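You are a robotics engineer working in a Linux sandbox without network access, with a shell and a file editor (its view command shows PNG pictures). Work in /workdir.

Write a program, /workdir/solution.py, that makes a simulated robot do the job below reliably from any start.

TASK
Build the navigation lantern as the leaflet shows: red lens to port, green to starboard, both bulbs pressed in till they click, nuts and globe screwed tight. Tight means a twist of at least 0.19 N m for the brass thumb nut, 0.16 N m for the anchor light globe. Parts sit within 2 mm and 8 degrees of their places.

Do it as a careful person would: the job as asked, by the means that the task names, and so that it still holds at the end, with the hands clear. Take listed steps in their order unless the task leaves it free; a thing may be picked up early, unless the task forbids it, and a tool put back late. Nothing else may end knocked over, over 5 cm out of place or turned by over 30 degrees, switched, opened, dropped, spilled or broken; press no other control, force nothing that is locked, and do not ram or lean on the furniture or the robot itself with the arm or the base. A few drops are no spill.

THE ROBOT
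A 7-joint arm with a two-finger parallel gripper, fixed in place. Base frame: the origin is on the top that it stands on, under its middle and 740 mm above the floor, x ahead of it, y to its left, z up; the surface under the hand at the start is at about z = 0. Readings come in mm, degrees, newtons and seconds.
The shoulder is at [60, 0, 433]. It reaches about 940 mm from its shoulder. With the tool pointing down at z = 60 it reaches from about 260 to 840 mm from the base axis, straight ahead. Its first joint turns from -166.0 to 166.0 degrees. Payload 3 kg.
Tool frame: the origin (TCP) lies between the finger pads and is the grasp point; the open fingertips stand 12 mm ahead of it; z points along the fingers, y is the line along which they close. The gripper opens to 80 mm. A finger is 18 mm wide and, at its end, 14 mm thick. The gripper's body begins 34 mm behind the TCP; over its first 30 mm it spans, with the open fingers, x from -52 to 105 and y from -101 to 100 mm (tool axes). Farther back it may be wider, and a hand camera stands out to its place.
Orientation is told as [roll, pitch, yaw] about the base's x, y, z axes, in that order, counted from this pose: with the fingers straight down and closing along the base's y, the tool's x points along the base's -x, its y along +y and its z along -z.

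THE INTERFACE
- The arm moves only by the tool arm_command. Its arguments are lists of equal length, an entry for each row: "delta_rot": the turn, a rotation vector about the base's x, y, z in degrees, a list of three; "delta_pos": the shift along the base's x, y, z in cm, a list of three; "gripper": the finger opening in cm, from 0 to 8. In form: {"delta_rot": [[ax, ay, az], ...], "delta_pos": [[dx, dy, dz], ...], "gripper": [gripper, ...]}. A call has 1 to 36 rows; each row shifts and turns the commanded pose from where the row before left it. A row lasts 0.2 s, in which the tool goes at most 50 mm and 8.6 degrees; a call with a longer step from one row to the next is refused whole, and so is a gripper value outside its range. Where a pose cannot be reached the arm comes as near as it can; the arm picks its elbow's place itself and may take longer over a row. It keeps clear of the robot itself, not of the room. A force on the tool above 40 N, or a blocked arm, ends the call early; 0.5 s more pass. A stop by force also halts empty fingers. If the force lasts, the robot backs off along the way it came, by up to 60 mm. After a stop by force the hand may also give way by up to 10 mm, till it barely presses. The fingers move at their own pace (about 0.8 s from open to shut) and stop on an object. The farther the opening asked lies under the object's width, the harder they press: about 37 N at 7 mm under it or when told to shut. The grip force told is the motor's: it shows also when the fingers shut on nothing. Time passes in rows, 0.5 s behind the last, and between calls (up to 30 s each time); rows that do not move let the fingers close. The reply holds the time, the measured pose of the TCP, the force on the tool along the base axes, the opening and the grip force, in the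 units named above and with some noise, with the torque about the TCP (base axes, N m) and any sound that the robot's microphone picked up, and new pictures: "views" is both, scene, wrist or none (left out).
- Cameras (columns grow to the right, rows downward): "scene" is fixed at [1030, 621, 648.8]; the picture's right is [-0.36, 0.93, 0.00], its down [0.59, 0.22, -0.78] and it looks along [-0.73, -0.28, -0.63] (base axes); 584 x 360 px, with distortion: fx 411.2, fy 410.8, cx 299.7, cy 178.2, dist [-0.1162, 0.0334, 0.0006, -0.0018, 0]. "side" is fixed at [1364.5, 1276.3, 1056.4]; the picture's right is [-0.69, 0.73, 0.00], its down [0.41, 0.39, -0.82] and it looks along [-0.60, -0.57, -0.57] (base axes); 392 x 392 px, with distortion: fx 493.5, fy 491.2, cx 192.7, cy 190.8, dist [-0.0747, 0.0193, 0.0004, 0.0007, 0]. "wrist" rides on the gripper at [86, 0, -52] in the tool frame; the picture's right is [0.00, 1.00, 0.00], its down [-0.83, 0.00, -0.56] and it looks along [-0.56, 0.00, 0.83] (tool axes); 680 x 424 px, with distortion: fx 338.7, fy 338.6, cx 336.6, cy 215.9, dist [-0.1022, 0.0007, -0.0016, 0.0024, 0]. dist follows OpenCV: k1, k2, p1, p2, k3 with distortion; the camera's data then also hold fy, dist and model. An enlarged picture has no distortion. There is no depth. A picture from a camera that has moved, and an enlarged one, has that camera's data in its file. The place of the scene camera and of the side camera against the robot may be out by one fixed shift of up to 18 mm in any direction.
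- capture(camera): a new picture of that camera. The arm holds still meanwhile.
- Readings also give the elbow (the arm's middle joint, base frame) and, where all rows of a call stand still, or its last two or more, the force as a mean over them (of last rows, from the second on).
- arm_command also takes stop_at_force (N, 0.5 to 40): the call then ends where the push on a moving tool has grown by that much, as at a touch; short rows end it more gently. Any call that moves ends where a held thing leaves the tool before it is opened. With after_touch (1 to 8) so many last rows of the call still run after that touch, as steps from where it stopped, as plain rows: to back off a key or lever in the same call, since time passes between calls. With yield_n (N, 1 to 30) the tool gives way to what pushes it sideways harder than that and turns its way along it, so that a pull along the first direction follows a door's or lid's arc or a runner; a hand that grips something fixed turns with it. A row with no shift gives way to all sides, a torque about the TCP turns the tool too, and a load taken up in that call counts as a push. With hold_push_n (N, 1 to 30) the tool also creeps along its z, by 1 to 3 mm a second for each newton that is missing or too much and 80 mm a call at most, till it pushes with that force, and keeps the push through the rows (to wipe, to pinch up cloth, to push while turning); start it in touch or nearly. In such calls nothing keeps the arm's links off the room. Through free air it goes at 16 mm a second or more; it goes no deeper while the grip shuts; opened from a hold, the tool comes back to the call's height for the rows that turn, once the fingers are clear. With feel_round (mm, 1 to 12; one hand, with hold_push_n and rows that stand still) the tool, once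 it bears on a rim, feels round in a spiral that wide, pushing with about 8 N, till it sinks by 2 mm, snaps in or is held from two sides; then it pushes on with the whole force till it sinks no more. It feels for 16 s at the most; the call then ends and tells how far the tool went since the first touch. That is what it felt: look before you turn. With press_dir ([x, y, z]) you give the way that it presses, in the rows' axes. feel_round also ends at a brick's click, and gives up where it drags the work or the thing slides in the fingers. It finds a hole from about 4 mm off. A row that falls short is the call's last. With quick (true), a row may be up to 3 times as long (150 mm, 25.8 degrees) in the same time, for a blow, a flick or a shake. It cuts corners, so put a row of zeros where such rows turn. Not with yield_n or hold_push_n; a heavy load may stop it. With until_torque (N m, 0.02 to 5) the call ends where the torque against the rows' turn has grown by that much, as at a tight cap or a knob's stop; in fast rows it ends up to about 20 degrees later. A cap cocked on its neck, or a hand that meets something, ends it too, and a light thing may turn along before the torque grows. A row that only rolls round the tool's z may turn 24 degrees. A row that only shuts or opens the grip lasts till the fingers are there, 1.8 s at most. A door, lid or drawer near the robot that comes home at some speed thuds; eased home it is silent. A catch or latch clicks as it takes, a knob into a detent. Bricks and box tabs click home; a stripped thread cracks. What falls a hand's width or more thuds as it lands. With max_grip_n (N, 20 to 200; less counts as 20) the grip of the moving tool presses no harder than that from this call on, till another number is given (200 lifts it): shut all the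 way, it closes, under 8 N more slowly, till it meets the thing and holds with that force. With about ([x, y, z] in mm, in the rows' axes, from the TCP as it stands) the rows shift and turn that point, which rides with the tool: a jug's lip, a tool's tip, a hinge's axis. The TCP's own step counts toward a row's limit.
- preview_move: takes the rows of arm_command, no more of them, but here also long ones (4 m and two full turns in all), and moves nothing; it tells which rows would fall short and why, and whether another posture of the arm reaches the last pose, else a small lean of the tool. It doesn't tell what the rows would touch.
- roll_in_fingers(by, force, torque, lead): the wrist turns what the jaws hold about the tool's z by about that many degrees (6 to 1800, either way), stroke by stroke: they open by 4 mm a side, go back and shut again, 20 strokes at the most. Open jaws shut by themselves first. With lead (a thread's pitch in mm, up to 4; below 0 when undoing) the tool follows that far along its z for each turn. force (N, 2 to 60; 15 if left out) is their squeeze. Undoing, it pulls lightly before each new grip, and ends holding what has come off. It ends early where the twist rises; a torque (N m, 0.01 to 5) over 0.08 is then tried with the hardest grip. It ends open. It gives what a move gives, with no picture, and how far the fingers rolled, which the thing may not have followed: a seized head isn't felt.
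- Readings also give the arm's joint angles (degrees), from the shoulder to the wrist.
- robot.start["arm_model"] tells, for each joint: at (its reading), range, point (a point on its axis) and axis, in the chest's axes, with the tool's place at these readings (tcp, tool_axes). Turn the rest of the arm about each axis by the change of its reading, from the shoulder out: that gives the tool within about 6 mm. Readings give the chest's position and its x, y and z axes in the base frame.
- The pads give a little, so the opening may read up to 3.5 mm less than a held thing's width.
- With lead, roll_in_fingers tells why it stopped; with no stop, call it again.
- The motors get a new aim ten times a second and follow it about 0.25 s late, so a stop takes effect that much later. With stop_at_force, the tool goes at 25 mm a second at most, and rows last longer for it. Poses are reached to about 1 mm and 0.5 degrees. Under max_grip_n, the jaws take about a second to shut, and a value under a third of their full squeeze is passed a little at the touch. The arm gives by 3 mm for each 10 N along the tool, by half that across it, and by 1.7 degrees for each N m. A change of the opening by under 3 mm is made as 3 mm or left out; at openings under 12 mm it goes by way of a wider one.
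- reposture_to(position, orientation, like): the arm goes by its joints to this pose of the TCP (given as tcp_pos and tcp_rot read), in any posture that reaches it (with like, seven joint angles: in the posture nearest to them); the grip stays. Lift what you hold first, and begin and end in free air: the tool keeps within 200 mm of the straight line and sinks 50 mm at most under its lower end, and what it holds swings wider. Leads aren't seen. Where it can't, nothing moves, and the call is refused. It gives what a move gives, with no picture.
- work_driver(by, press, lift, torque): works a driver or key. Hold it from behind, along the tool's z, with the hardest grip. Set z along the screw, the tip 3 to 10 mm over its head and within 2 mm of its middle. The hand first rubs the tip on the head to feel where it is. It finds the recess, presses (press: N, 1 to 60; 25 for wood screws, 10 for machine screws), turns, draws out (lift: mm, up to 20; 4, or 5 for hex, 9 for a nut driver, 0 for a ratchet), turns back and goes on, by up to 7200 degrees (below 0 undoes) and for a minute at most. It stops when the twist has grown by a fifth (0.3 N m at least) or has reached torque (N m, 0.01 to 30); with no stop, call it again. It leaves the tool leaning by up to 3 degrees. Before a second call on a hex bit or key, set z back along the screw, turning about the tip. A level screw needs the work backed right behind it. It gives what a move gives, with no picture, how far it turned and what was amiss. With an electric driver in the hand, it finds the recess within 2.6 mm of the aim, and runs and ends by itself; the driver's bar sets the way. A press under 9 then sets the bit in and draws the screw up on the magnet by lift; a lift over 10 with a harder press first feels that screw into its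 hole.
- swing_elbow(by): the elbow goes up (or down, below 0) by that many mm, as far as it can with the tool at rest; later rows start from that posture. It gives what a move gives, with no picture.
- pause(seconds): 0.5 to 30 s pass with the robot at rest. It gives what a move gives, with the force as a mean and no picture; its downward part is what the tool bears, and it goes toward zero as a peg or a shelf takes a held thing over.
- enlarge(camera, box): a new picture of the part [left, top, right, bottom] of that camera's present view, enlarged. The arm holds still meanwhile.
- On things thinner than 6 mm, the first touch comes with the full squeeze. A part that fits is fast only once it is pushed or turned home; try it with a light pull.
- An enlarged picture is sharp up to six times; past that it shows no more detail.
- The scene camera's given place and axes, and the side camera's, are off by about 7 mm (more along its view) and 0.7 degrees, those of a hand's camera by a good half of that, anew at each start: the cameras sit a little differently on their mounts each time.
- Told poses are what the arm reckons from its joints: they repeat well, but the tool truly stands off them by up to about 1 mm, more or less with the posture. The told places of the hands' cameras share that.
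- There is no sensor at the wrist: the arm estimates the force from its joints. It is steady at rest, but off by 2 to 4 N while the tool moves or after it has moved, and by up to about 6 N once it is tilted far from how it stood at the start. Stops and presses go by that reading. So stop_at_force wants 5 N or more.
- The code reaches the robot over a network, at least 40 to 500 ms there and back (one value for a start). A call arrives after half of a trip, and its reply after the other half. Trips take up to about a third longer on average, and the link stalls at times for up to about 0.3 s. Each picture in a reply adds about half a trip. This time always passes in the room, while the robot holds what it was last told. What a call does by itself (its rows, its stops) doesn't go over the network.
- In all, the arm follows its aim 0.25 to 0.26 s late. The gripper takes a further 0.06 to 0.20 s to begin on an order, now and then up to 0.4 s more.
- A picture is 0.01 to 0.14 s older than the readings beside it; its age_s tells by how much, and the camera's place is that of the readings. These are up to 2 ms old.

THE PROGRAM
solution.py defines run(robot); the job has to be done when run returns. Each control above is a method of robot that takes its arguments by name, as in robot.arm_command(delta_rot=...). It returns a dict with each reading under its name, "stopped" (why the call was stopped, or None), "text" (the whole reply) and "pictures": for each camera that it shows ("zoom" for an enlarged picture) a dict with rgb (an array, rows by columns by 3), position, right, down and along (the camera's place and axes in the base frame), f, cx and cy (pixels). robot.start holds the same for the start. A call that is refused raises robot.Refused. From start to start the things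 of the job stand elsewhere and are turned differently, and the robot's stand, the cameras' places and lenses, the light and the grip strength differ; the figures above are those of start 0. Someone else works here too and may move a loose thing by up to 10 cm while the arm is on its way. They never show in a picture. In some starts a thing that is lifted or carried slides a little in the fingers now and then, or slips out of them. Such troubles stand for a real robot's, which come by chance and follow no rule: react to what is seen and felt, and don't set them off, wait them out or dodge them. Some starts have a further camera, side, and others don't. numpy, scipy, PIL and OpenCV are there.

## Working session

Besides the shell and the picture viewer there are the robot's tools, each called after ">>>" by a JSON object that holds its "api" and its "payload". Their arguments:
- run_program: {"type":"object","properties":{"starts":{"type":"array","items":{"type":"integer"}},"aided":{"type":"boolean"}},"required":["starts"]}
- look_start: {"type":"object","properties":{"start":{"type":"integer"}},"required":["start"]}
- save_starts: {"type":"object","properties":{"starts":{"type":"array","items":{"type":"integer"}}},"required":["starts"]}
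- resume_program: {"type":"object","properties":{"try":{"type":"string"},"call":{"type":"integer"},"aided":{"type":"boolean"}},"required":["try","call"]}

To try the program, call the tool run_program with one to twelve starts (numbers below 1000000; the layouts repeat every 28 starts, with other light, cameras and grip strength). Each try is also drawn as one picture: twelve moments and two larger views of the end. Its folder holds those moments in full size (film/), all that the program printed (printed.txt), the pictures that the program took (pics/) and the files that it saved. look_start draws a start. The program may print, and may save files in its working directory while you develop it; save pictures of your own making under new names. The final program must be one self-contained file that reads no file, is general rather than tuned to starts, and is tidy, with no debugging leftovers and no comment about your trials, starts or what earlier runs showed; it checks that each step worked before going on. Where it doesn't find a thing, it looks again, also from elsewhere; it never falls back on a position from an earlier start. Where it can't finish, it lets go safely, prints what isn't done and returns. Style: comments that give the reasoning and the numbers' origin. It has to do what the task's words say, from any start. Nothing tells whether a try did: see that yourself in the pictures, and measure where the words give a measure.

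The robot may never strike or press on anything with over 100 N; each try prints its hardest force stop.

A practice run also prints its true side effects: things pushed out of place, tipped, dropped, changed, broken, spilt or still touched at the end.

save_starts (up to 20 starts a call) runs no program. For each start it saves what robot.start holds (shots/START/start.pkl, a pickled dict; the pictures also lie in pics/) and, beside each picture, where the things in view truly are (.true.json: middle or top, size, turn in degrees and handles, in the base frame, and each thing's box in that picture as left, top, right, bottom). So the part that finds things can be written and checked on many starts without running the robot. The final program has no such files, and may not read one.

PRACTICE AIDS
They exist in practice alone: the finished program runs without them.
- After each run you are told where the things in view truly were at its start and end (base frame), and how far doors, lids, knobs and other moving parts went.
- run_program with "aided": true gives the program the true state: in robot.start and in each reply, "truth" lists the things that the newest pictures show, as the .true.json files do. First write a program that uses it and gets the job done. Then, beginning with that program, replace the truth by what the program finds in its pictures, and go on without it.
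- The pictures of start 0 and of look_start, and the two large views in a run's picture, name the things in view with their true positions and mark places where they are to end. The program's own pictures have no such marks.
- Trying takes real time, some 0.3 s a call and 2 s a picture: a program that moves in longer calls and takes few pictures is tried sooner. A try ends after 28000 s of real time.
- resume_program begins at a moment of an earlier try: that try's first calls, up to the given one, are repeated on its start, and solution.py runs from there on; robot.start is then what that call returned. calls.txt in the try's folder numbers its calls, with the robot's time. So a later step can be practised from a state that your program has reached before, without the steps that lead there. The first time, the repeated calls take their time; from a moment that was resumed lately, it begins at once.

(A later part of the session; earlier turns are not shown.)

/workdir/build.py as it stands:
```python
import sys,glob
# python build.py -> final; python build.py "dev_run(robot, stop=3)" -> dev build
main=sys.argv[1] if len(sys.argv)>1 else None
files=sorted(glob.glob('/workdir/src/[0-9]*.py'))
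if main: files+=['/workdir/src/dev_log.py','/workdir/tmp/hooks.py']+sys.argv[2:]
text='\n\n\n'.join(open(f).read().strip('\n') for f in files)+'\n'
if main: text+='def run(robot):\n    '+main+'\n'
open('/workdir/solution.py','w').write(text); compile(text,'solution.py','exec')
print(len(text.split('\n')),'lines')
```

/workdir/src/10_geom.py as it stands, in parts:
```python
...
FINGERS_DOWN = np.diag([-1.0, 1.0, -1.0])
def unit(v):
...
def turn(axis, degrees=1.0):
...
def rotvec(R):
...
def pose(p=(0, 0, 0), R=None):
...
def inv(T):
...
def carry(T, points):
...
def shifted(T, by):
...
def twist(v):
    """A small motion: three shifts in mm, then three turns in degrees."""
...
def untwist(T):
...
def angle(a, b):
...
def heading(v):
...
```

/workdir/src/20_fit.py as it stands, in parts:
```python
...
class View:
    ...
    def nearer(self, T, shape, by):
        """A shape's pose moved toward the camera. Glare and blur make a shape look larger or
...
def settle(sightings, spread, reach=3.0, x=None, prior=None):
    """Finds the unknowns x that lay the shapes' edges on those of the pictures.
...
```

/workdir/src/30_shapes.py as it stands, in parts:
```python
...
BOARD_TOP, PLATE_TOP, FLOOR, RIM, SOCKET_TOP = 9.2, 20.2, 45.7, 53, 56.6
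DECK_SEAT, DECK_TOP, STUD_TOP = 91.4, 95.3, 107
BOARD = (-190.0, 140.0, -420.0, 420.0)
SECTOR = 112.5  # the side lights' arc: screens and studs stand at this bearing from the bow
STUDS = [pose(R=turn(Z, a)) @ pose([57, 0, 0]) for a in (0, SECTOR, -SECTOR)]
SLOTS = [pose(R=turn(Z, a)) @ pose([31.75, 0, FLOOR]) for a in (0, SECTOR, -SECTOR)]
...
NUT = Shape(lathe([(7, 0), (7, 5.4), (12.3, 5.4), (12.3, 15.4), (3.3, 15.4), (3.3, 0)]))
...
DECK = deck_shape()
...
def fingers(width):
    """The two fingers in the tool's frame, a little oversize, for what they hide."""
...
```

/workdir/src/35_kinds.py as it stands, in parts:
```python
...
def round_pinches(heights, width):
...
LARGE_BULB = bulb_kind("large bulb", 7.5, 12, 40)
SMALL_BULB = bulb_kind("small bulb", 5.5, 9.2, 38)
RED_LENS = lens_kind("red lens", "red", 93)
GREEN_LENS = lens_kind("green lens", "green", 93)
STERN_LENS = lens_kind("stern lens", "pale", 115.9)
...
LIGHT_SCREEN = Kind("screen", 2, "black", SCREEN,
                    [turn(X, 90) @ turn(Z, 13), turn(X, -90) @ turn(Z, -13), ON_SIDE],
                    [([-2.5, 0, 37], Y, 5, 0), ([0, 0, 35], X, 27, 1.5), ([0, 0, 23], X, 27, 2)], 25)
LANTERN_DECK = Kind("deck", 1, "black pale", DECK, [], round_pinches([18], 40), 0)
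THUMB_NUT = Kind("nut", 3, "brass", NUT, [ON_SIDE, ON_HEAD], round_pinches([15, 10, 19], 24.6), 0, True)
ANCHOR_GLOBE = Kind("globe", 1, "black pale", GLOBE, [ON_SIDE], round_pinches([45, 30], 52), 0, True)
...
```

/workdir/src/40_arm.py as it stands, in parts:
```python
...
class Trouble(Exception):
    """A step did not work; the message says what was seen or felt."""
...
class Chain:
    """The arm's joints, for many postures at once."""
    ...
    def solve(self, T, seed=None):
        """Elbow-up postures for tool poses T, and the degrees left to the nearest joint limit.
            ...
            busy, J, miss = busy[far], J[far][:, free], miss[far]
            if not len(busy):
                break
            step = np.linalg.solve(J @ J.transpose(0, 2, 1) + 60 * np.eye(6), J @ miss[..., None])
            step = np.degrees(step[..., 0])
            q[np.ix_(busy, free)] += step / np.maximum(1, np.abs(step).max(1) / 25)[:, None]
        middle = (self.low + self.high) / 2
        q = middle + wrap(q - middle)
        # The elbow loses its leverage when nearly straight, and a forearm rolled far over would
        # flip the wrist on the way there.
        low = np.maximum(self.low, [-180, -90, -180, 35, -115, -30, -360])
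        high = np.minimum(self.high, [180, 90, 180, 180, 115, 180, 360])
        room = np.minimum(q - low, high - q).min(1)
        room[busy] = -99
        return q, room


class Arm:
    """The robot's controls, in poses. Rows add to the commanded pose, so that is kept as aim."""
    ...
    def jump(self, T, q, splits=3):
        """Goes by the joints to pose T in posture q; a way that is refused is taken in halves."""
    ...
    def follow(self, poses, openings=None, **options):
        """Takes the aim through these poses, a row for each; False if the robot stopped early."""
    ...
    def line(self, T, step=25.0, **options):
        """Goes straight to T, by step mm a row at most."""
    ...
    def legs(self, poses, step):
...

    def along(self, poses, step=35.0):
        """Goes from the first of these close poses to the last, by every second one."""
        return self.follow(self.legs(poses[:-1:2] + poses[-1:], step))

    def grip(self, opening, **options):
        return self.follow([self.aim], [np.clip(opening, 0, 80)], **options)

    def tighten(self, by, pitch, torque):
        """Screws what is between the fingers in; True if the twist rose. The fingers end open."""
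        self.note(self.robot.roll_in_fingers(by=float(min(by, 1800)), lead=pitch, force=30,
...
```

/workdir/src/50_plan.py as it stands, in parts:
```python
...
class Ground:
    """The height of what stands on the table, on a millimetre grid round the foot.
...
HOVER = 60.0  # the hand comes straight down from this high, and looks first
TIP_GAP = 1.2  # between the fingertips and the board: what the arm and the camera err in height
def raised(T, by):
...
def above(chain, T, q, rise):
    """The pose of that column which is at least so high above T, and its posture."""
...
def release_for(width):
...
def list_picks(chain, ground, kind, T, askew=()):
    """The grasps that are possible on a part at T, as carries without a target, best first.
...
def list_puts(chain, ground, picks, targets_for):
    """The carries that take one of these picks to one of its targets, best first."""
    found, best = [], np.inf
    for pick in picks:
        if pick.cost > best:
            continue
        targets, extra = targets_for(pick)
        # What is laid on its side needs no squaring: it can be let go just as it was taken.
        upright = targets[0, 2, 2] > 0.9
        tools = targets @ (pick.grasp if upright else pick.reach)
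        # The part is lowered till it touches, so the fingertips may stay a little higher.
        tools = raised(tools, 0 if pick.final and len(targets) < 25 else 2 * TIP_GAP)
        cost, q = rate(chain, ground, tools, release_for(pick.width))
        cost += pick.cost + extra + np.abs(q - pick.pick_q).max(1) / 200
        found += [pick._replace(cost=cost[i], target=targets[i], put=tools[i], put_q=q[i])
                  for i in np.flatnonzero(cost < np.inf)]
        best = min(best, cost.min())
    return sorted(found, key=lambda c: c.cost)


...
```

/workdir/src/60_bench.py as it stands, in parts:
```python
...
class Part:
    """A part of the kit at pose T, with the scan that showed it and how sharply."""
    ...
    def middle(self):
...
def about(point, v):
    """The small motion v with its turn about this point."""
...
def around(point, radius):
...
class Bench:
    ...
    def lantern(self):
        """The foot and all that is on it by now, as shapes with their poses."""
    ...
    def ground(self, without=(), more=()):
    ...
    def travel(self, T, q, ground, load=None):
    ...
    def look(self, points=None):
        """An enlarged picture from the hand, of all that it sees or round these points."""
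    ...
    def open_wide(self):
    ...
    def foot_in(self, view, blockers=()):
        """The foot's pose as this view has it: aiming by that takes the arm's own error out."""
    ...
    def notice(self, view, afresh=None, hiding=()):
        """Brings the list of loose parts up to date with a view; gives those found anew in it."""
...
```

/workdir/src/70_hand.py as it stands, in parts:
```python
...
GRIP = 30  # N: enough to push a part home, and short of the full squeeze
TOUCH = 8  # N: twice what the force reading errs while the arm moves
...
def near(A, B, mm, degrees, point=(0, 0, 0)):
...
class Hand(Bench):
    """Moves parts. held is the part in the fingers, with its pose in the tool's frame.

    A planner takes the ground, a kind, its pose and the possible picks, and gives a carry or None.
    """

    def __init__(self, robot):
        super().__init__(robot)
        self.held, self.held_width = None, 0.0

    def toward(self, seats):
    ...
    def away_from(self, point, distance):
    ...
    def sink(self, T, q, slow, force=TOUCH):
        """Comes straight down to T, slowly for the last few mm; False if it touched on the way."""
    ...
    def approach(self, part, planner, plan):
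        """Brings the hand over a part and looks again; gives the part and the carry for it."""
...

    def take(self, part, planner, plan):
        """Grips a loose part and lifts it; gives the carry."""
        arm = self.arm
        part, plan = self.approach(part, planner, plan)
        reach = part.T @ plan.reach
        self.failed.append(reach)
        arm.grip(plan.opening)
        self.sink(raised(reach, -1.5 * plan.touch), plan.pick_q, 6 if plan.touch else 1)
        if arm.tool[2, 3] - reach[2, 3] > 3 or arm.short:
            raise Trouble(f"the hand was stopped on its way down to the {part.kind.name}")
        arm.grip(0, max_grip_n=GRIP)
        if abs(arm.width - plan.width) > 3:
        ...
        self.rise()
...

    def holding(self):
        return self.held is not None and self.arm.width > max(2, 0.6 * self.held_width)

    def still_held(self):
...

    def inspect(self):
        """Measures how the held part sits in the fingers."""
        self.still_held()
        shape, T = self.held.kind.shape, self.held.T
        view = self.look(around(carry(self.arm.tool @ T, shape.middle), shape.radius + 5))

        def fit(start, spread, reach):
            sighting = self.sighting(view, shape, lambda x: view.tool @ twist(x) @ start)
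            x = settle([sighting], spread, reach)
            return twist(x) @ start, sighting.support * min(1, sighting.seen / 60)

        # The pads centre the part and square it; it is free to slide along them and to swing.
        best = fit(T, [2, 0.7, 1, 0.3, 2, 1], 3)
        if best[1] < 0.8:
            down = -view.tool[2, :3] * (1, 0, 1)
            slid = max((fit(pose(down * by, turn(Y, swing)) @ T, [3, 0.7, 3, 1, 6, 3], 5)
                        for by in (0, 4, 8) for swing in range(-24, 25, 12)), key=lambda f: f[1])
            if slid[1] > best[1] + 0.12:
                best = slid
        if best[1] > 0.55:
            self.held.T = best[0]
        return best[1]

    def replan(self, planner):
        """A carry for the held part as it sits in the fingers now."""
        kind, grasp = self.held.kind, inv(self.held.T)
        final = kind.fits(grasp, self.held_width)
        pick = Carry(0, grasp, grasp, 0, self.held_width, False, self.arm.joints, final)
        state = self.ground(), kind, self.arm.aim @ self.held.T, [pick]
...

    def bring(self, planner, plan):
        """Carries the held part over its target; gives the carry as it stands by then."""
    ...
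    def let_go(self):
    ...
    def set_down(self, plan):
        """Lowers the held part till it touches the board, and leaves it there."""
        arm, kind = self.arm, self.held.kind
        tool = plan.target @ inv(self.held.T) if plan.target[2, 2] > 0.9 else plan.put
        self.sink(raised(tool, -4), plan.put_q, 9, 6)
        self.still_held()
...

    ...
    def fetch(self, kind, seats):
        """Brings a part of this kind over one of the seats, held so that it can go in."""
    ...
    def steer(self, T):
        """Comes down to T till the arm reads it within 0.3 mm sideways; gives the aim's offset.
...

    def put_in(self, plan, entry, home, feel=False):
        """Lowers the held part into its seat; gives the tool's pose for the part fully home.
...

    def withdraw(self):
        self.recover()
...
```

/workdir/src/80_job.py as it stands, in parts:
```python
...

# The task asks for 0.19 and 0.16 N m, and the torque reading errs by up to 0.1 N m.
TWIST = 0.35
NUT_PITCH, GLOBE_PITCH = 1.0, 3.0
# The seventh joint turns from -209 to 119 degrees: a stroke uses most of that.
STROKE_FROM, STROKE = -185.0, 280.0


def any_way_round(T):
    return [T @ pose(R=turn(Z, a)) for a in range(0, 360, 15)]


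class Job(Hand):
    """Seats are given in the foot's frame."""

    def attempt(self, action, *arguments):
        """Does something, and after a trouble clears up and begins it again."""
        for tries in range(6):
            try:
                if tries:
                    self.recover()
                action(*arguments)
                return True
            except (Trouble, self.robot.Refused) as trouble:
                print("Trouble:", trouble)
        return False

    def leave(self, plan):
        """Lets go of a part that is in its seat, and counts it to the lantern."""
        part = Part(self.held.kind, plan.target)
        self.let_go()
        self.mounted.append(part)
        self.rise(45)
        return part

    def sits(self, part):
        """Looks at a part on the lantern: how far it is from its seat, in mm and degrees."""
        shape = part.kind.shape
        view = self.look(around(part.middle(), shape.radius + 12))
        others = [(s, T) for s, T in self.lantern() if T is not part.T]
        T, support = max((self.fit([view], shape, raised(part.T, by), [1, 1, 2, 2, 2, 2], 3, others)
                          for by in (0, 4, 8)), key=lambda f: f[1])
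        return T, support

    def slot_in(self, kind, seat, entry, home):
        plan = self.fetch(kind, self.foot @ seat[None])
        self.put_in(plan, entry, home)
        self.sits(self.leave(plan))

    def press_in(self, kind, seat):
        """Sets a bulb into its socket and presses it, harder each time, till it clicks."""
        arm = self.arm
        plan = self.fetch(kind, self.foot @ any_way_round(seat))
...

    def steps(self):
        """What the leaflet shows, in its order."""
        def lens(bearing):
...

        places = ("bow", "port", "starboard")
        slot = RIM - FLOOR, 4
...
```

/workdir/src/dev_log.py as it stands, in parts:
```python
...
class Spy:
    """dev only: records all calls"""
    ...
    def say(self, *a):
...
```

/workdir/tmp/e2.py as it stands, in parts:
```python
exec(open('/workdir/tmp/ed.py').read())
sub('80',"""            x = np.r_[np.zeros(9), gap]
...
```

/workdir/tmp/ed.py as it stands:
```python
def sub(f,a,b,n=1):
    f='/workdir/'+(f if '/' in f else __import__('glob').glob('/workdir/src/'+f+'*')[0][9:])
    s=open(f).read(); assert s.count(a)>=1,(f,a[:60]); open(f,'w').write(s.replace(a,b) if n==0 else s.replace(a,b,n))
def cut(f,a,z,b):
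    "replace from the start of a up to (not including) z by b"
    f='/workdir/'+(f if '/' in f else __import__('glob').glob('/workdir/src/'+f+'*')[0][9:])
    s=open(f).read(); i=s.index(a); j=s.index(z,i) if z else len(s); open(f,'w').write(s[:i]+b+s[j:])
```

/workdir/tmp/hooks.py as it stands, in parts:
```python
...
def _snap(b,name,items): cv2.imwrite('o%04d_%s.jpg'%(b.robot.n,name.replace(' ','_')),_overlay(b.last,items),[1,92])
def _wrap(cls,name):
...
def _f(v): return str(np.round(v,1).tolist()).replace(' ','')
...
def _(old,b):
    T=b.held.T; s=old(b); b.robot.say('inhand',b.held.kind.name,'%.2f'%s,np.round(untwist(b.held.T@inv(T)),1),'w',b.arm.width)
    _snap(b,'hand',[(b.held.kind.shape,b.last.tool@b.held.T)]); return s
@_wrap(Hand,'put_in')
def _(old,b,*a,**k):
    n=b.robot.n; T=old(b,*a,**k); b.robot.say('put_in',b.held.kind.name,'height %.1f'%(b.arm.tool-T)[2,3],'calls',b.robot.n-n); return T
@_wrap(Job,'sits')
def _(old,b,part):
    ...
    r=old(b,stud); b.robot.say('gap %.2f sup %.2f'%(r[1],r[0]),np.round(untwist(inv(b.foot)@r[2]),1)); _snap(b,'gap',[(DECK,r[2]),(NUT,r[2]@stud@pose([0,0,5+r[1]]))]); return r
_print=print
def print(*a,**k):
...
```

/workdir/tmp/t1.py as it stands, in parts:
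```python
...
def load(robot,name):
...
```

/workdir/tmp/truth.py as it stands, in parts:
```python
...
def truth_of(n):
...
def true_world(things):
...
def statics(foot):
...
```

```bash
cd /workdir && cat > tmp/e3.py <<'E'
exec(open('/workdir/tmp/ed.py').read())
sub('30',"91.4, 95.3, 107","91.4, 96, 107")
sub('35',"round_pinches([18], 40)","round_pinches([19.5], 40)")
sub('40',"""        # The elbow loses its leverage when nearly straight, and a forearm rolled far over would
        # flip the wrist on the way there.
""","""        # The elbow loses its leverage when nearly straight, rows don't fold it past 172 degrees,
        # and a forearm rolled far over would flip the wrist on the way there.
""")
sub('40',"[180, 90, 180, 180, 115, 180, 360]","[180, 90, 180, 172, 115, 180, 360]")
cut('40','    def along(','    def grip(','''    def along(self, poses, step=35.0):
        """Goes from the first of these close poses to the last, by every second one."""
        if self.follow(self.legs(poses[:-1:2] + poses[-1:], step)):
            return True
        # Rows fall short where the elbow has wandered off: a move by the joints brings it back.
        q = self.chain.solve(poses[-1], self.joints * (1, 1, 0, 1, 1, 1, 1))[0][0]
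        return bool(self.short) and self.jump(poses[-1], q, 0)

''')
sub('50',"0 if pick.final and len(targets) < 25 else 2 * TIP_GAP","0 if pick.final else 2 * TIP_GAP")
cut('70','    def take(','    def holding(','''    def grasp(self, part, plan):
        """Comes down on a part from above, and shuts the fingers on it."""
        arm, reach = self.arm, part.T @ plan.reach
        arm.grip(plan.opening)
        self.sink(raised(reach, -1.5 * plan.touch), plan.pick_q, 6 if plan.touch else 1)
        if arm.tool[2, 3] - reach[2, 3] > 3 or arm.short:
            raise Trouble(f"the hand was stopped on its way down to the {part.kind.name}")
        arm.grip(0, max_grip_n=GRIP)
        if abs(arm.width - plan.width) > 3:
            arm.grip(plan.opening)
            raise Trouble(f"the fingers did not shut on the {part.kind.name}")
        # The pads centre the part and square it, but along them it stays where it stood.
        missed = untwist(inv(reach) @ arm.tool) * (1, 0, 1, 0, 1, 0)
        self.gripped, self.held_width = inv(plan.grasp @ twist(missed)), arm.width
        self.held = Part(part.kind, self.gripped)

    def take(self, part, planner, plan):
        """Grips a loose part and lifts it; gives the carry."""
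        part, plan = self.approach(part, planner, plan)
        self.failed.append(part.T @ plan.reach)
        self.grasp(part, plan)
        self.failed.pop()
        self.loose.remove(part)
        self.lost = None
        self.rise()
        return plan

''')
sub('70',"self.held, self.held_width = None, 0.0","self.held, self.gripped, self.held_width = None, None, 0.0")
sub('70',"""held is the part in the fingers, with its pose in the tool's frame.
""","""held is the part in the fingers, with its pose in the tool's frame as last
    seen; gripped is that pose as it was taken, or where it has slid to since.
""")
cut('70','    def inspect(','    def replan(','''    def inspect(self):
        """Measures how the held part sits in the fingers."""
        self.still_held()
        shape = self.held.kind.shape
        view = self.look(around(carry(self.arm.tool @ self.held.T, shape.middle), shape.radius + 5))

        def fit(start, spread, reach):
            sighting = self.sighting(view, shape, lambda x: view.nearer(
                view.tool @ twist(x[:6]) @ start, shape, x[6]), self.lantern())
            x = settle([sighting], spread, reach)
            return twist(x[:6]) @ start, sighting.support * min(1, sighting.seen / 60)

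        # One picture tells little of depth, so the part is taken to be within about half a
        # millimetre of where it was gripped, unless it is clearly seen to have slid or swung.
        T, support = fit(self.gripped, [0.7, 0.7, 0.4, 0.5, 1, 1.5, 1.5], 3)
        if support < 0.8 or not near(T, self.gripped, 1.8, 2.5, shape.middle):
            down = -view.tool[2, :3] * (1, 0, 1)
            starts = [pose(down * by, turn(Y, swing)) @ self.gripped for by in (0, 4, 8)
                      for swing in range(-24, 25, 12) if support < 0.8]
            fits = [fit(start, [2, 0.7, 3, 1, 5, 3, 1], 4) for start in [self.gripped, *starts]]
            slid = max(fits, key=lambda f: f[1] + 0.12 * (f is fits[0]))
            if slid[1] > max(0.7, support - 0.05):
                self.gripped, support = T, _ = slid
        if support > 0.55:
            self.held.T = T
        return support

''')
sub('70',"self.gripped, support = T, _ = slid","T, support = slid\n                self.gripped = T")
sub('70',"""        tool = plan.target @ inv(self.held.T) if plan.target[2, 2] > 0.9 else plan.put
""","""        upright = plan.target[2, 2] > 0.9
        tool = plan.target @ inv(self.held.T) if upright else raised(plan.put, -2 * TIP_GAP)
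""")
cut('70','    def put_in(','    def withdraw(','''    def lower(self, tool, entry, home, feel):
        """Comes down toward a pose, feeling round where it meets the rim; True if it got in."""
        arm, felt = self.arm, not feel
        over = raised(tool, entry + 3)
        if arm.line(over, 5, stop_at_force=TOUCH):
            arm.line(shifted(tool, self.steer(over) - 3 * Z), 1.5, stop_at_force=TOUCH)
        for _ in range(3):
            self.still_held()
            height = arm.tool[2, 3] - tool[2, 3]
            if height < home and felt or height > entry + 4:
                break
            arm.follow([arm.aim] * 2, hold_push_n=TOUCH, feel_round=2.5)
            felt = felt or "sank" in (arm.stopped or "")
            if arm.tool[2, 3] - tool[2, 3] > max(home, height - 1.5):
                break
        return felt and arm.tool[2, 3] - tool[2, 3] < home

    def put_in(self, plan, entry, home, feel=False):
        """Lowers the held part into its seat; gives the tool's pose for the part fully home.

        The part meets the seat's rim entry mm above that pose, and is in when under home mm.
        With feel, it has to be felt held from the sides as well.
        """
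        arm, kind, top, aside = self.arm, self.held.kind, self.arm.aim[2, 3], np.zeros(3)
        bottom = kind.shape.corners[kind.shape.corners[:, 2] < 0.1]
        for _ in range(5):
            foot = self.foot_in(self.look(), [(kind.shape, arm.tool @ self.held.T)])
            seat = foot @ inv(self.foot) @ plan.target
            tool = shifted(seat @ inv(self.held.T), aside)
            arm.line(raised(tool, top - tool[2, 3]))
            got_in = self.lower(tool, entry, home, feel)
            # With one end on the rim a part swings in the fingers and the hand sinks all the same.
            self.inspect()
            T = arm.tool @ self.held.T
            if got_in and carry(inv(seat) @ T, bottom)[:, 2].max() < home + 1.5:
                return raised(arm.tool, (seat - T)[2, 3])
            # It leans away from the end that is caught, and that is the way it has to go.
            lean = T[:3, 2] * (1, 1, 0)
            aside += 0.7 * unit(lean) * (np.linalg.norm(lean) > 0.03)
            arm.line(raised(arm.aim, top - arm.aim[2, 3]), 10)
            self.inspect()
        raise Trouble(f"the {kind.name} does not go into its place")

    def recover(self):
        """After a trouble: frees the hand, and sets down what it still holds."""
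        arm = self.arm
        if self.held and not self.holding():
            self.held, self.lost = None, np.r_[arm.tool[:2, 3], 20]
        if not self.held and arm.opening == 0:
            arm.grip(release_for(arm.width))
        if arm.aim[2, 3] < STUD_TOP + HOVER:
            self.rise()
        if self.held:
            self.notice(self.look(), hiding=[(self.held.kind.shape, arm.tool @ self.held.T)])
            aside = self.away_from(arm.tool[:3, 3], 50)
            self.set_down(self.bring(aside, None))

''')
cut('80','# The task asks for','def any_way_round','''NUT_PITCH, GLOBE_PITCH = 1.0, 3.0
# The task asks for 0.19 and 0.16 N m; the torque reading wavers by about 0.06 N m.
NUT_TWIST, GLOBE_TWIST = 0.25, 0.35
# The seventh joint turns from -209 to 119 degrees: a stroke uses most of that.
WRIST_MIDDLE, STROKE = -45.0, 280.0


''')
cut('80','class Job(Hand):','    def steps(self)','''class Job(Hand):
    """Seats are given in the foot's frame. fresh is the part let go of in the present step."""

    def __init__(self, robot):
        super().__init__(robot)
        self.fresh = self.regrip = None

    def attempt(self, action, *arguments):
        """Does something, and after a trouble clears up and begins it again."""
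        self.fresh = None
        for tries in range(6):
            try:
                if tries:
                    self.recover()
                action(*arguments)
                return True
            except (Trouble, self.robot.Refused) as trouble:
                print("Trouble:", trouble)
        return False

    def leave(self, plan):
        """Lets go of a part that is in its seat, and counts it to the lantern."""
        self.fresh, grasp = Part(self.held.kind, plan.target), inv(self.held.T)
        self.regrip = plan._replace(reach=grasp, grasp=grasp, touch=False, pick_q=plan.put_q,
                                    opening=release_for(self.held_width))
        self.mounted.append(self.fresh)
        self.let_go()
        self.rise(45)

    def over(self, point, unlike=()):
        """Goes 30 mm above a point on the lantern, fingers down, turned away from some poses."""
        T = np.array(any_way_round(pose(carry(self.foot, point) + 30 * Z, FINGERS_DOWN)))
        q, room = self.chain.solve(T)
        cost = abs(q - self.arm.joints).max(1) + 100 * np.maximum(0, 5 - room)
        for U in unlike:
            cost += 400 * (T[:, :3, 0] @ U[:3, 0] > 0)
        self.travel(T[cost.argmin()], q[cost.argmin()], self.ground())
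        self.open_wide()

    def measure(self, name, point, fit):
        """What fit() finds from over a point of the lantern, from a side where it shows well."""
        sides = []
        for _ in range(3):
            self.over(point, sides)
            support, found = fit()
            if support > 0.6:
                return found
            sides.append(self.arm.aim)
        if self.fresh:
            self.mounted.remove(self.fresh)
            self.fresh, self.lost = None, self.fresh.middle()
        raise Trouble(f"the {name} is not to be seen in its place")

    def pose_of(self, part):
        """Looks at a part on the lantern; gives its true pose."""
        shape = part.kind.shape
        bottom = shape.middle * (1, 1, 0)
        others = [(s, T) for s, T in self.lantern() if T is not part.T]

        def fit():
            view, fits = self.look(around(part.middle(), shape.radius + 12)), []
            for high in (0, 4, 8):
                sighting = self.sighting(view, shape, lambda x: view.nearer(
                    part.T @ about(bottom, x[:6]), shape, x[6]), others)
                x = settle([sighting], [0.5, 0.5, 8, 3, 3, 1, 1.5], 3, high * np.eye(7)[2])
                fits.append((sighting.support * min(1, sighting.seen / 60),
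                             part.T @ about(bottom, x[:6])))
            return max(fits, key=lambda f: f[0])

        top = carry(inv(self.foot) @ part.T, bottom + (shape.corners[:, 2].max() + 10) * Z)
        return self.measure(part.kind.name, top, fit)

    def slot_in(self, kind, seat, entry):
        """Sets in a part that only stands in its seat; one that stays high is set in afresh."""
        if not self.fresh:
            plan = self.fetch(kind, self.foot @ seat[None])
            self.put_in(plan, entry, 1.8)
            self.leave(plan)
        # The task allows 2 mm and 8 degrees. A screen has 3 degrees of play in its slot.
        for tries in range(3):
            T, plan = self.pose_of(self.fresh), self.regrip
            if (T - self.fresh.T)[2, 3] < 1.5 + 0.3 * tries and angle(T[:3, 2], Z) < 6:
                return
            self.travel(*above(self.chain, T @ plan.reach, plan.pick_q, 45), self.ground())
            self.grasp(Part(kind, T), plan)
            self.mounted.remove(self.fresh)
            self.fresh = None
            self.rise(45)
            self.inspect()
            self.put_in(plan, entry, 1.8)
            self.leave(plan)
        raise Trouble(f"the {kind.name} does not stay down in its place")

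    def press_in(self, kind, seat):
        """Sets a bulb into its socket and presses it, harder each time, till it clicks."""
        arm = self.arm
        if not self.fresh:
            plan = self.fetch(kind, self.foot @ any_way_round(seat))
            arm.sounds.clear()
            home = self.put_in(plan, 13, 8)
            for force in (24, 30, 37):
                if "snap" in arm.sounds:
                    break
                # The arm gives by 0.3 mm to the newton: the aim has to lie that far under the seat.
                arm.line(raised(home, -0.3 * force - 3), 1, stop_at_force=force,
                         max_grip_n=force + 8)
                if not arm.stopped:
                    arm.line(raised(arm.tool, 0.3 * arm.force[2]))
                self.still_held()
            if "snap" not in arm.sounds:
                raise Trouble(f"the {kind.name} does not click")
            self.leave(plan)

    # ----- The nuts and the globe -----

    def nut_gap(self, stud):
        """How far a nut stands above a level deck, and the tool's pose for turning it.

        A nut that is turned too far tips the deck, and its gap is below zero.
        """
        # From 17 mm over the deck the pads cover the knurl all the way down the stud.
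        point = stud[:3, 3] + (DECK_TOP + 17) * Z

        def fit():
            foot, fits = self.foot_in(self.look()), []
            view = self.look(np.vstack([around(carry(foot @ stud, [0, 0, STUD_TOP]), 25),
                                        around(carry(foot, [0, 0, DECK_SEAT]), 45)]))

            # The unknowns: the foot's error (3), the deck's pose (6), the gap, the nut's size.
            def deck(x):
                # It tips about the lenses' edge, so its middle rises by 0.7 mm to the degree.
                rise = 0.7 * np.linalg.norm(x[6:8])
                return foot @ pose(x[:3] + (DECK_SEAT + rise) * Z) @ twist(x[3:9])

            def nut(x):
                return view.nearer(foot @ pose(x[:3] + (DECK_TOP + x[9]) * Z) @ stud, NUT, x[10])

            for gap in (0, 2.5, 5, 7.5):
                x = gap * np.eye(11)[9]
                sightings = [self.sighting(view, DECK, deck, [(NUT, nut(x))]),
                             self.sighting(view, NUT, nut)]
                x = settle(sightings, [0.3, 0.3, 0.3, 0.3, 0.3, 0.2, 1.5, 1.5, 0.4, 20, 3], 3, x)
                lug = (inv(foot @ pose(x[:3])) @ deck(x) @ stud)[2, 3] - DECK_SEAT
                tool = pose(carry(foot, point + x[:3]), self.arm.aim[:3, :3])
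                fits.append((sightings[1].support, (x[9] if lug > -0.3 else min(x[9], lug), tool)))
            return max(fits, key=lambda f: f[0])

        return self.measure("nut", point, fit)

    def stroke(self, T, by, grip, **options):
        """Winds the open hand back, grips the nut, bears down by its lead, turns it and opens.

        Gives why the turn was stopped, or None.
        """
        def rolled(start, by):
            # A row that only rolls may turn 24 degrees.
            n = int(abs(by) / 23) + 1
            return [start @ pose(R=turn(Z, by * k / n)) for k in range(n + 1)]

        arm, opening = self.arm, self.arm.opening
        wind = rolled(pose(T[:3, 3], arm.aim[:3, :3]), WRIST_MIDDLE - by / 2 - arm.joints[6])
        if arm.follow(wind + wind[-1:], [opening] * len(wind) + [0], max_grip_n=grip):
            arm.follow(rolled(raised(arm.aim, -NUT_PITCH * by / 360), by), **options)
        stopped = arm.stopped
        arm.grip(opening)
        return stopped

    def turn_nut(self, T, by, grip):
        """Lowers the open fingers round a nut, and turns it by so many degrees."""
        self.arm.grip(34)
        if not self.arm.line(T, 5, stop_at_force=TOUCH):
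            raise Trouble("the fingers don't get round the nut")
        count = int(abs(by) / STROKE) + 1
        for _ in range(count):
            if self.stroke(T, by / count, grip):
                raise Trouble("the hand was stopped while it turned the nut")

    def put_nut(self, stud):
        """Puts a nut on and spins it down to half a millimetre over the deck.

        The studs stand outside the lenses that bear the deck: one nut tightened alone would tip it.
        """
        if not self.fresh:
            plan = self.fetch(THUMB_NUT, self.foot @ any_way_round(raised(stud, DECK_TOP)))
            self.put_in(plan, 11, 10, feel=True)
            self.leave(plan)
        for _ in range(5):
            gap, T = self.nut_gap(stud)
            if -0.2 < gap < 1:
                return
            # A long way is cut a little short, since the thread may catch early.
            self.turn_nut(T, (gap - 0.5 - 0.1 * max(gap, 0)) * 360 / NUT_PITCH, 20)
        raise Trouble("the nut does not run down its stud")

    def tighten_nut(self, stud):
        """Turns a nut on till the fingers slip on its knurl, then measures the twist.

        At this grip they slip at 0.3 to 0.4 N m, which is a surer limit than the torque reading.
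        """
        gap, T = self.nut_gap(stud)
        # The deck and the lenses take up about 200 degrees before the nut is tight.
        self.turn_nut(T, max(gap, 0) * 360 / NUT_PITCH + 270, 34)
        if not any("torque" in (self.stroke(T, STROKE, 34, until_torque=NUT_TWIST) or "")
                   for _ in range(4)):
            raise Trouble("the nut does not get tight")

    def put_globe(self):
        """Puts the globe on and turns it till it is down and the twist has risen twice running."""
        arm, firm = self.arm, False
        if not self.fresh:
            plan = self.fetch(ANCHOR_GLOBE, self.foot @ any_way_round(pose([0, 0, DECK_TOP])))
            self.put_in(plan, 13, 11, feel=True)
            self.leave(plan)
        for _ in range(4):
            T = self.pose_of(self.fresh)
            gap = (T - self.fresh.T)[2, 3]
            if firm and gap < 2.5:
                return
            arm.grip(64, max_grip_n=200)
            if not arm.line(pose(carry(T, [0, 0, 45]), arm.aim[:3, :3]), 5, stop_at_force=TOUCH):
                raise Trouble("the fingers don't get round the globe")
            firm = all(arm.tighten(by, GLOBE_PITCH, GLOBE_TWIST)
                       for by in (360 * max(gap, 0) / GLOBE_PITCH + 360, 180))
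        raise Trouble("the globe does not get tight")

''')
cut('80','        places = ("bow"',None,'''        places, rim = ("bow", "port", "starboard"), RIM - FLOOR
        yield "find the lantern's foot and its parts", self.orient
        yield "press the large bulb in", self.press_in, LARGE_BULB, pose([0, 0, FLOOR])
        yield "set the port screen in", self.slot_in, LIGHT_SCREEN, SLOTS[1], rim
        yield "set the starboard screen in", self.slot_in, LIGHT_SCREEN, SLOTS[2], rim
        yield "set the red lens in to port", self.slot_in, RED_LENS, lens(SECTOR / 2), rim
        yield "set the green lens in to starboard", self.slot_in, GREEN_LENS, lens(-SECTOR / 2), rim
        yield "set the stern lens in", self.slot_in, STERN_LENS, lens(180), rim
        yield "put the deck on", self.slot_in, LANTERN_DECK, pose([0, 0, DECK_SEAT]), 16
        for place, stud in zip(places, STUDS):
            yield f"put the {place} nut on", self.put_nut, stud
        for again in ("", " again, as the deck has settled"):
            for place, stud in zip(places, STUDS):
                yield f"tighten the {place} nut{again}", self.tighten_nut, stud
        yield "press the small bulb in", self.press_in, SMALL_BULB, pose([0, 0, DECK_TOP])
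        yield "screw the globe on", self.put_globe
''')
cut('tmp/hooks.py',"@_wrap(Job,'sits')","_print=print",'''@_wrap(Job,'measure')
def _(old,b,name,point,fit):
    def f():
        s,r=fit()
        if name=='nut': b.robot.say('gap %.2f sup %.2f'%(r[0],s)); _snap(b,'gap',[(NUT,raised(r[1],0)@pose(R=FINGERS_DOWN)@pose([0,0,r[0]-17]))])
        else:
            p=b.fresh; b.robot.say('sits',name,'%.2f'%s,np.round(np.r_[carry(inv(p.T)@r,p.kind.shape.middle)-p.kind.shape.middle,rotvec(inv(p.T)@r)],1)); _snap(b,'sits',[(p.kind.shape,r)])
        return s,r
    return old(b,name,point,f)
''')
sub('tmp/hooks.py',"T=b.held.T; s=old(b); b.robot.say('inhand',b.held.kind.name,'%.2f'%s,np.round(untwist(b.held.T@inv(T)),1),'w',b.arm.width)","T=b.gripped; s=old(b); b.robot.say('inhand',b.held.kind.name,'%.2f'%s,np.round(untwist(b.held.T@inv(T)),1),'w',b.arm.width,'' if T is b.gripped else 'SLID')")
sub('tmp/hooks.py',"@_wrap(Hand,'put_in')","""@_wrap(Hand,'lower')
def _(old,b,tool,*a):
    n=b.robot.n; r=old(b,tool,*a); F=b.arm.tool[:3,:3]; b.robot.say('lower',b.held.kind.name,r,'off',_f(F.T@(b.arm.tool-tool)[:3,3]*(1,1,-1)),'calls',b.robot.n-n); return r
@_wrap(Hand,'put_in')""")
E
python tmp/e3.py && python build.py "dev_run(robot)" && (python tmp/plan1.py 2 13 18 23 5 21 3 > tmp/p1.txt 2>&1 & python tmp/plan1.py 0 7 9 11 15 16 26 > tmp/p2.txt 2>&1; wait; cat tmp/p1.txt tmp/p2.txt | cut -c1-300)
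```

```text
2230 lines
2 5s large bulb(24>68 w24 a7 c13) nut(38>38 w24 a0 c8)
13 6s large bulb(22>68 w24T a14 c18) nutFAIL[-150. -309.   17.]
18 6s red lens(0>0 w45 a0 c7)(30>60 w58T a0 c15) nut(38>38 w24 a0 c6) small bulb(45>45 w18 a0 c12)
23 4s nutFAIL[-131. -318.   17.]
5 5s large bulb(22>68 w24 a0 c11) screen(0>0 w27 a44 c10) green lens(8>8 w4 a0 c9) small bulbFAIL[-149. -240.   18.]
21 6s large bulb(45>45 w24 a0 c10) small bulb(27>23 w18T a45 c17)(45>45 w18 a0 c9)
3 11s red lens(22>22 w4 a0 c9) green lens(30>30 w4 a0 c11) nutFAIL[-140. -172.   17.]
0 4s large bulb(45>45 w24 a0 c8)
7 7s large bulb(45>45 w24 a0 c10)
9 5s screen(13>13 w27T a12 c11)(26>68 w27T a12 c17) small bulb(22>68 w18 a0 c9)
11 5s large bulb(30>60 w24 a0 c8) red lens(22>22 w58 a14 c9) small bulb(45>45 w18 a0 c8)
15 3s large bulb(30>60 w24 a0 c9)
16 7s red lens(30>60 w58T a0 c15)
26 8s large bulb(30>60 w24 a0 c9) green lens(7>7 w45T a14 c13)(30>60 w58T a0 c15) small bulb(45>45 w18 a0 c8)
```

```bash
cd /workdir && sed -i 's/\[180, 90, 180, 172, 115, 180, 360\]/[180, 90, 180, 173, 115, 180, 360]/' src/40_arm.py && (python tmp/plan1.py 3 2 18 1 4 6 8 10 12 14 > tmp/p1.txt 2>&1 & python tmp/plan1.py 17 19 20 22 24 27 > tmp/p2.txt 2>&1; wait; cat tmp/p1.txt tmp/p2.txt | cut -c1-300)
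```

```text
3 11s red lens(22>22 w4 a0 c9) green lens(30>30 w4 a0 c10) nutFAIL[-140. -172.   17.]
2 5s large bulb(24>68 w24 a7 c13) nut(38>38 w24 a0 c8)
18 6s red lens(0>0 w45 a0 c7)(30>60 w58T a0 c15) nut(38>38 w24 a0 c6) small bulb(45>45 w18 a0 c12)
1 5s large bulb(24>68 w24 a0 c11) green lens(23>23 w4 a0 c8)
4 3s large bulb(22>68 w24 a0 c16)
6 4s large bulb(31>60 w24 a7 c9)
8 4s small bulb(22>68 w18 a0 c9)
10 5s large bulb(30>60 w24 a0 c9)
12 4s large bulb(31>60 w24 a0 c12)
14 4s large bulb(31>60 w24 a7 c9)
17 5s large bulb(45>45 w24 a0 c8) small bulb(22>68 w18 a0 c9)
19 9s large bulb(45>45 w24T a15 c16) screen(30>30 w27 a0 c7) small bulb(45>45 w18 a0 c9)
20 4s large bulb(45>45 w24 a0 c9)
22 7s large bulb(22>68 w24 a0 c10) nut(38>38 w24 a0 c6)
24 4s large bulb(30>60 w24 a0 c9) small bulb(30>60 w18 a0 c8)
27 4s large bulb(30>60 w24 a0 c10)
```

```bash
cd /workdir && cat > tmp/p3.py <<'E'
exec(open('/workdir/tmp/dev.py').read()); exec(open('/workdir/tmp/truth.py').read())
for n in (3,13,23,5,2):
  s=pickle.load(open(f'/workdir/shots/{n}/start.pkl','rb')); chain=Chain(s)
  foot,parts=true_world(truth_of(n)); st=statics(foot)
  late=[p for p in parts if p[0] in (THUMB_NUT,SMALL_BULB,ANCHOR_GLOBE)]
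  print(n,[(p[0].name,carry(p[1],p[0].shape.middle).round()[:2].tolist()) for p in late])
  for p in late:
    if p[0] is ANCHOR_GLOBE: continue
    r=[]
    for others in ([o for o in late if o is not p],[o for o in late if o is not p and o[0] is not THUMB_NUT],[o for o in late if o is not p and o[0] is SMALL_BULB],[]):
        g=Ground(foot,st+[carry(o[1],o[0].shape.triangles) for o in others]); P=list_picks(chain,g,p[0],p[1]); r.append('%d%s'%(len(P),'/j4=%.0f'%P[0].pick_q[3] if P else ''))
    print('   ',p[0].name,r)
E
python tmp/p3.py
```

```text
3 [('small bulb', [275.0, -359.0]), ('nut', [180.0, -377.0]), ('nut', [164.0, -505.0]), ('nut', [210.0, -471.0]), ('globe', [277.0, -521.0])]
    small bulb ['46/j4=133', '47/j4=133', '47/j4=133', '47/j4=133']
    nut ['575/j4=146', '587/j4=146', '587/j4=146', '598/j4=146']
    nut ['451/j4=125', '451/j4=125', '672/j4=125', '672/j4=125']
    nut ['226/j4=129', '234/j4=129', '625/j4=129', '631/j4=129']
13 [('small bulb', [332.0, -226.0]), ('nut', [180.0, -59.0]), ('nut', [284.0, 49.0]), ('nut', [262.0, -52.0]), ('globe', [228.0, -149.0])]
    small bulb ['194/j4=154', '194/j4=154', '225/j4=154', '225/j4=154']
    nut ['0', '0', '24/j4=162', '24/j4=162']
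    nut ['346/j4=154', '349/j4=154', '349/j4=154', '349/j4=154']
    nut ['169/j4=154', '175/j4=154', '286/j4=154', '286/j4=154']
23 [('small bulb', [395.0, 75.0]), ('nut', [185.0, 292.0]), ('nut', [258.0, 226.0]), ('nut', [189.0, 77.0]), ('globe', [301.0, 78.0])]
    small bulb ['181/j4=156', '181/j4=156', '214/j4=156', '214/j4=156']
    nut ['213/j4=157', '213/j4=157', '213/j4=157', '213/j4=157']
    nut ['325/j4=157', '325/j4=157', '326/j4=157', '326/j4=157']
    nut ['0', '0', '25/j4=157', '25/j4=157']
5 [('small bulb', [171.0, 155.0]), ('nut', [164.0, 283.0]), ('nut', [249.0, 233.0]), ('nut', [305.0, 39.0]), ('globe', [231.0, 50.0])]
    small bulb ['0', '0', '0', '0']
    nut ['211/j4=157', '211/j4=157', '211/j4=157', '211/j4=157']
    nut ['253/j4=157', '253/j4=157', '253/j4=157', '253/j4=157']
    nut ['257/j4=152', '257/j4=152', '384/j4=152', '384/j4=152']
2 [('small bulb', [395.0, 75.0]), ('nut', [170.0, 83.0]), ('nut', [270.0, 203.0]), ('nut', [278.0, 138.0]), ('globe', [289.0, 33.0])]
    small bulb ['183/j4=156', '183/j4=156', '212/j4=156', '212/j4=156']
    nut ['12/j4=160', '12/j4=160', '14/j4=160', '14/j4=160']
    nut ['430/j4=158', '438/j4=158', '438/j4=158', '438/j4=158']
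    nut ['256/j4=160', '264/j4=151', '404/j4=160', '416/j4=151']
```

```bash
cd /workdir && cat > tmp/p4.py <<'E'
exec(open('/workdir/tmp/dev.py').read()); exec(open('/workdir/tmp/truth.py').read())
out=[]
for n in range(28):
  if n==25: continue
  s=pickle.load(open(f'/workdir/shots/{n}/start.pkl','rb')); chain=Chain(s)
  foot,parts=true_world(truth_of(n)); r=[]
  for st in STUDS:
    for z in (113,145,170):
      T=np.array(any_way_round(pose(carry(foot@st,[0,0,z]),FINGERS_DOWN))); q,room=chain.solve(T); r.append((q[room.argmax(),3],room.max(),(room>2).sum()))
  r=np.array(r); out.append('%d:j4 %.0f-%.0f room %.0f n%d'%(n,r[:,0].min(),r[:,0].max(),r[:,1].min(),r[:,2].min()))
print('; '.join(out))
E
python tmp/p4.py; grep -n "def seats_for" -A12 tmp/truth.py; grep -n "nut" tmp/all.txt | sed -n 1,3p | cut -c1-200
```

```text
0:j4 136-155 room 18 n21; 1:j4 125-146 room 27 n22; 2:j4 133-152 room 21 n21; 3:j4 157-176 room -3 n0; 4:j4 136-155 room 18 n21; 5:j4 133-152 room 21 n21; 6:j4 136-155 room 18 n21; 7:j4 137-156 room 17 n21; 8:j4 136-155 room 18 n21; 9:j4 136-155 room 18 n21; 10:j4 125-146 room 27 n22; 11:j4 136-155 room 18 n21; 12:j4 136-155 room 18 n21; 13:j4 137-157 room 16 n21; 14:j4 136-155 room 18 n21; 15:j4 136-155 room 18 n21; 16:j4 137-156 room 17 n21; 17:j4 136-155 room 18 n21; 18:j4 133-152 room 21 n21; 19:j4 134-154 room 19 n21; 20:j4 136-155 room 18 n21; 21:j4 133-152 room 21 n21; 22:j4 137-156 room 17 n21; 23:j4 133-152 room 21 n21; 24:j4 136-155 room 18 n21; 26:j4 133-152 room 21 n21; 27:j4 136-155 room 18 n21
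24:def seats_for(kind,foot,i=0):
25-    spin=lambda T:[T@pose(R=turn(Z,a)) for a in range(0,360,15)]
26-    S={LARGE_BULB:spin(pose([0,0,FLOOR])),SMALL_BULB:spin(pose([0,0,DECK_TOP])),LIGHT_SCREEN:[SLOTS[1+i%2]],RED_LENS:[pose([0,0,FLOOR],turn(Z,SECTOR/2))],GREEN_LENS:[pose([0,0,FLOOR],turn(Z,-SECTOR/2))],STERN_LENS:[pose([0,0,FLOOR],turn(Z,180))],LANTERN_DECK:[pose([0,0,DECK_SEAT])],THUMB_NUT:spin(shifted(STUDS[i%3],[0,0,DECK_TOP])),ANCHOR_GLOBE:spin(pose([0,0,DECK_TOP]))}[kind]
27-    return foot@np.array(S)
28-ORDER=[LARGE_BULB,LIGHT_SCREEN,LIGHT_SCREEN,RED_LENS,GREEN_LENS,STERN_LENS,LANTERN_DECK,THUMB_NUT,THUMB_NUT,THUMB_NUT,SMALL_BULB,ANCHOR_GLOBE]
3:     brass thumb nut [92.0, 408.0, 17.0] [25.0, 25.0, 15.0] 131.0 0 r=418
4:     brass thumb nut [166.0, 343.0, 17.0] [25.0, 25.0, 15.0] 10.0 0 r=381
5:     brass thumb nut [261.0, 379.0, 17.0] [25.0, 25.0, 15.0] -147.0 0 r=460
```

```bash
cd /workdir && cat > tmp/p5.py <<'E'
exec(open('/workdir/tmp/dev.py').read()); exec(open('/workdir/tmp/truth.py').read())
s=pickle.load(open(f'/workdir/shots/3/start.pkl','rb')); chain=Chain(s)
foot,parts=true_world(truth_of(3)); print(foot[:3,3],heading(foot[:3,0]),chain.points[0])
for name,p in [('bow',STUDS[0][:3,3]),('port',STUDS[1][:3,3]),('stbd',STUDS[2][:3,3]),('mid',np.zeros(3)),('stern',np.array([-38,0,0]))]:
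    r=[]
    for z in (82,113,145,170,200):
        T=pose(carry(foot,p+z*Z),FINGERS_DOWN); q,room=chain.solve(T); r.append(q[0,3])
    r2=[]
    for j3 in (15,30,45):
        T=pose(carry(foot,p+145*Z),FINGERS_DOWN); q0=chain.solve(T)[0][0]; q0[2]=j3; q0[0]-=j3; q,room=chain.solve(T,q0); r2.append((q[0].round()[[1,2,3,4,5]].tolist(),room.round()[0]))
    print(name,'r=%.0f'%np.linalg.norm((T[:3,3]-chain.points[0])[:2]),np.round(r,1),r2 if r[2]>170 else '')
E
python tmp/p5.py
```

```text
[ 320. -205.    0.] 0.0 [ 60.   0. 433.]
bow r=378 [154.3 156.6 158.4 159.5 160.2] 
port r=283 [168.8 171.8 174.3 175.7 176.8] [([7.0, 15.0, 173.0, 40.0, -1.0], np.float64(-99.0)), ([5.0, 30.0, 176.0, 25.0, -1.0], np.float64(-99.0)), ([14.0, 45.0, 167.0, -73.0, 10.0], np.float64(6.0))]
stbd r=351 [158.6 161.  163.  164.1 164.9] 
mid r=331 [161.7 164.2 166.3 167.5 168.4] 
stern r=302 [166.  168.8 171.1 172.4 173.4] [([9.0, 15.0, 168.0, -43.0, 4.0], np.float64(5.0)), ([12.0, 30.0, 166.0, -58.0, 7.0], np.float64(7.0)), ([16.0, 45.0, 165.0, -69.0, 12.0], np.float64(8.0))]
```

View /workdir/shots/3/pics/000_scene.png

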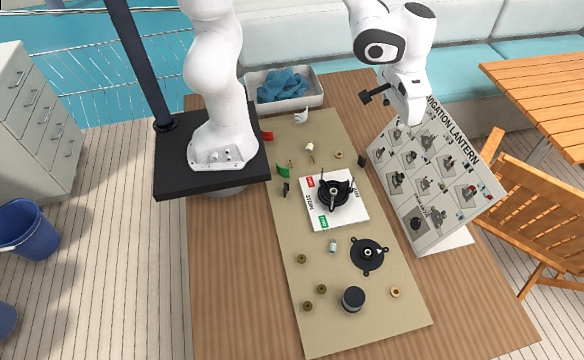

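```bash
cd /workdir && cat > tmp/sw.py <<'E'
def sw(robot):
    robot=Spy(robot); a=Arm(robot); c=a.chain
    def say(t): print(t,a.joints.round().astype(int).tolist(),a.tool[:3,3].round(1).tolist(),(a.stopped or '')[:70])
    def roll(by):
        n=int(abs(by)/23)+1; a.follow([a.aim@pose(R=turn(Z,by*k/n)) for k in range(1,n+1)])
    P=lambda z,x=298.2,y=-152.3:pose([x,y,z],turn(Z,-30)@FINGERS_DOWN)
    T=P(200,340,-230); a.jump(T,c.solve(T)[0][0]); say('near')
    a.line(P(125,340,-230)); say('low'); a.line(P(125)); say('rows in'); a.line(P(145)); say('145'); a.line(P(200)); say('200'); a.line(P(125)); say('125')
    for k in range(2): roll(-185-a.joints[6]); say('wound'); roll(280); say('turned')
    a.line(raised(a.aim,60)); say('up')
    for j3,j5 in ((40,-70),(-40,70)):
        a.line(raised(a.aim,200-a.aim[2,3]))
        q=c.solve(P(170))[0][0]; q[2]=j3; q[4]=j5; q[0]-=j3+j5/3; q,room=c.solve(P(170),q); print('want',q[0].round().tolist(),room.round())
        a.jump(P(170),q[0]); say('jump'); a.line(P(145)); say('145'); a.line(P(122),5); say('122')
        for k in range(2): roll(-185-a.joints[6]); roll(280); say('turned')
        a.line(raised(a.aim,60)); say('up')
E
python build.py "sw(robot)" tmp/sw.py
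```

```text
2248 lines
```

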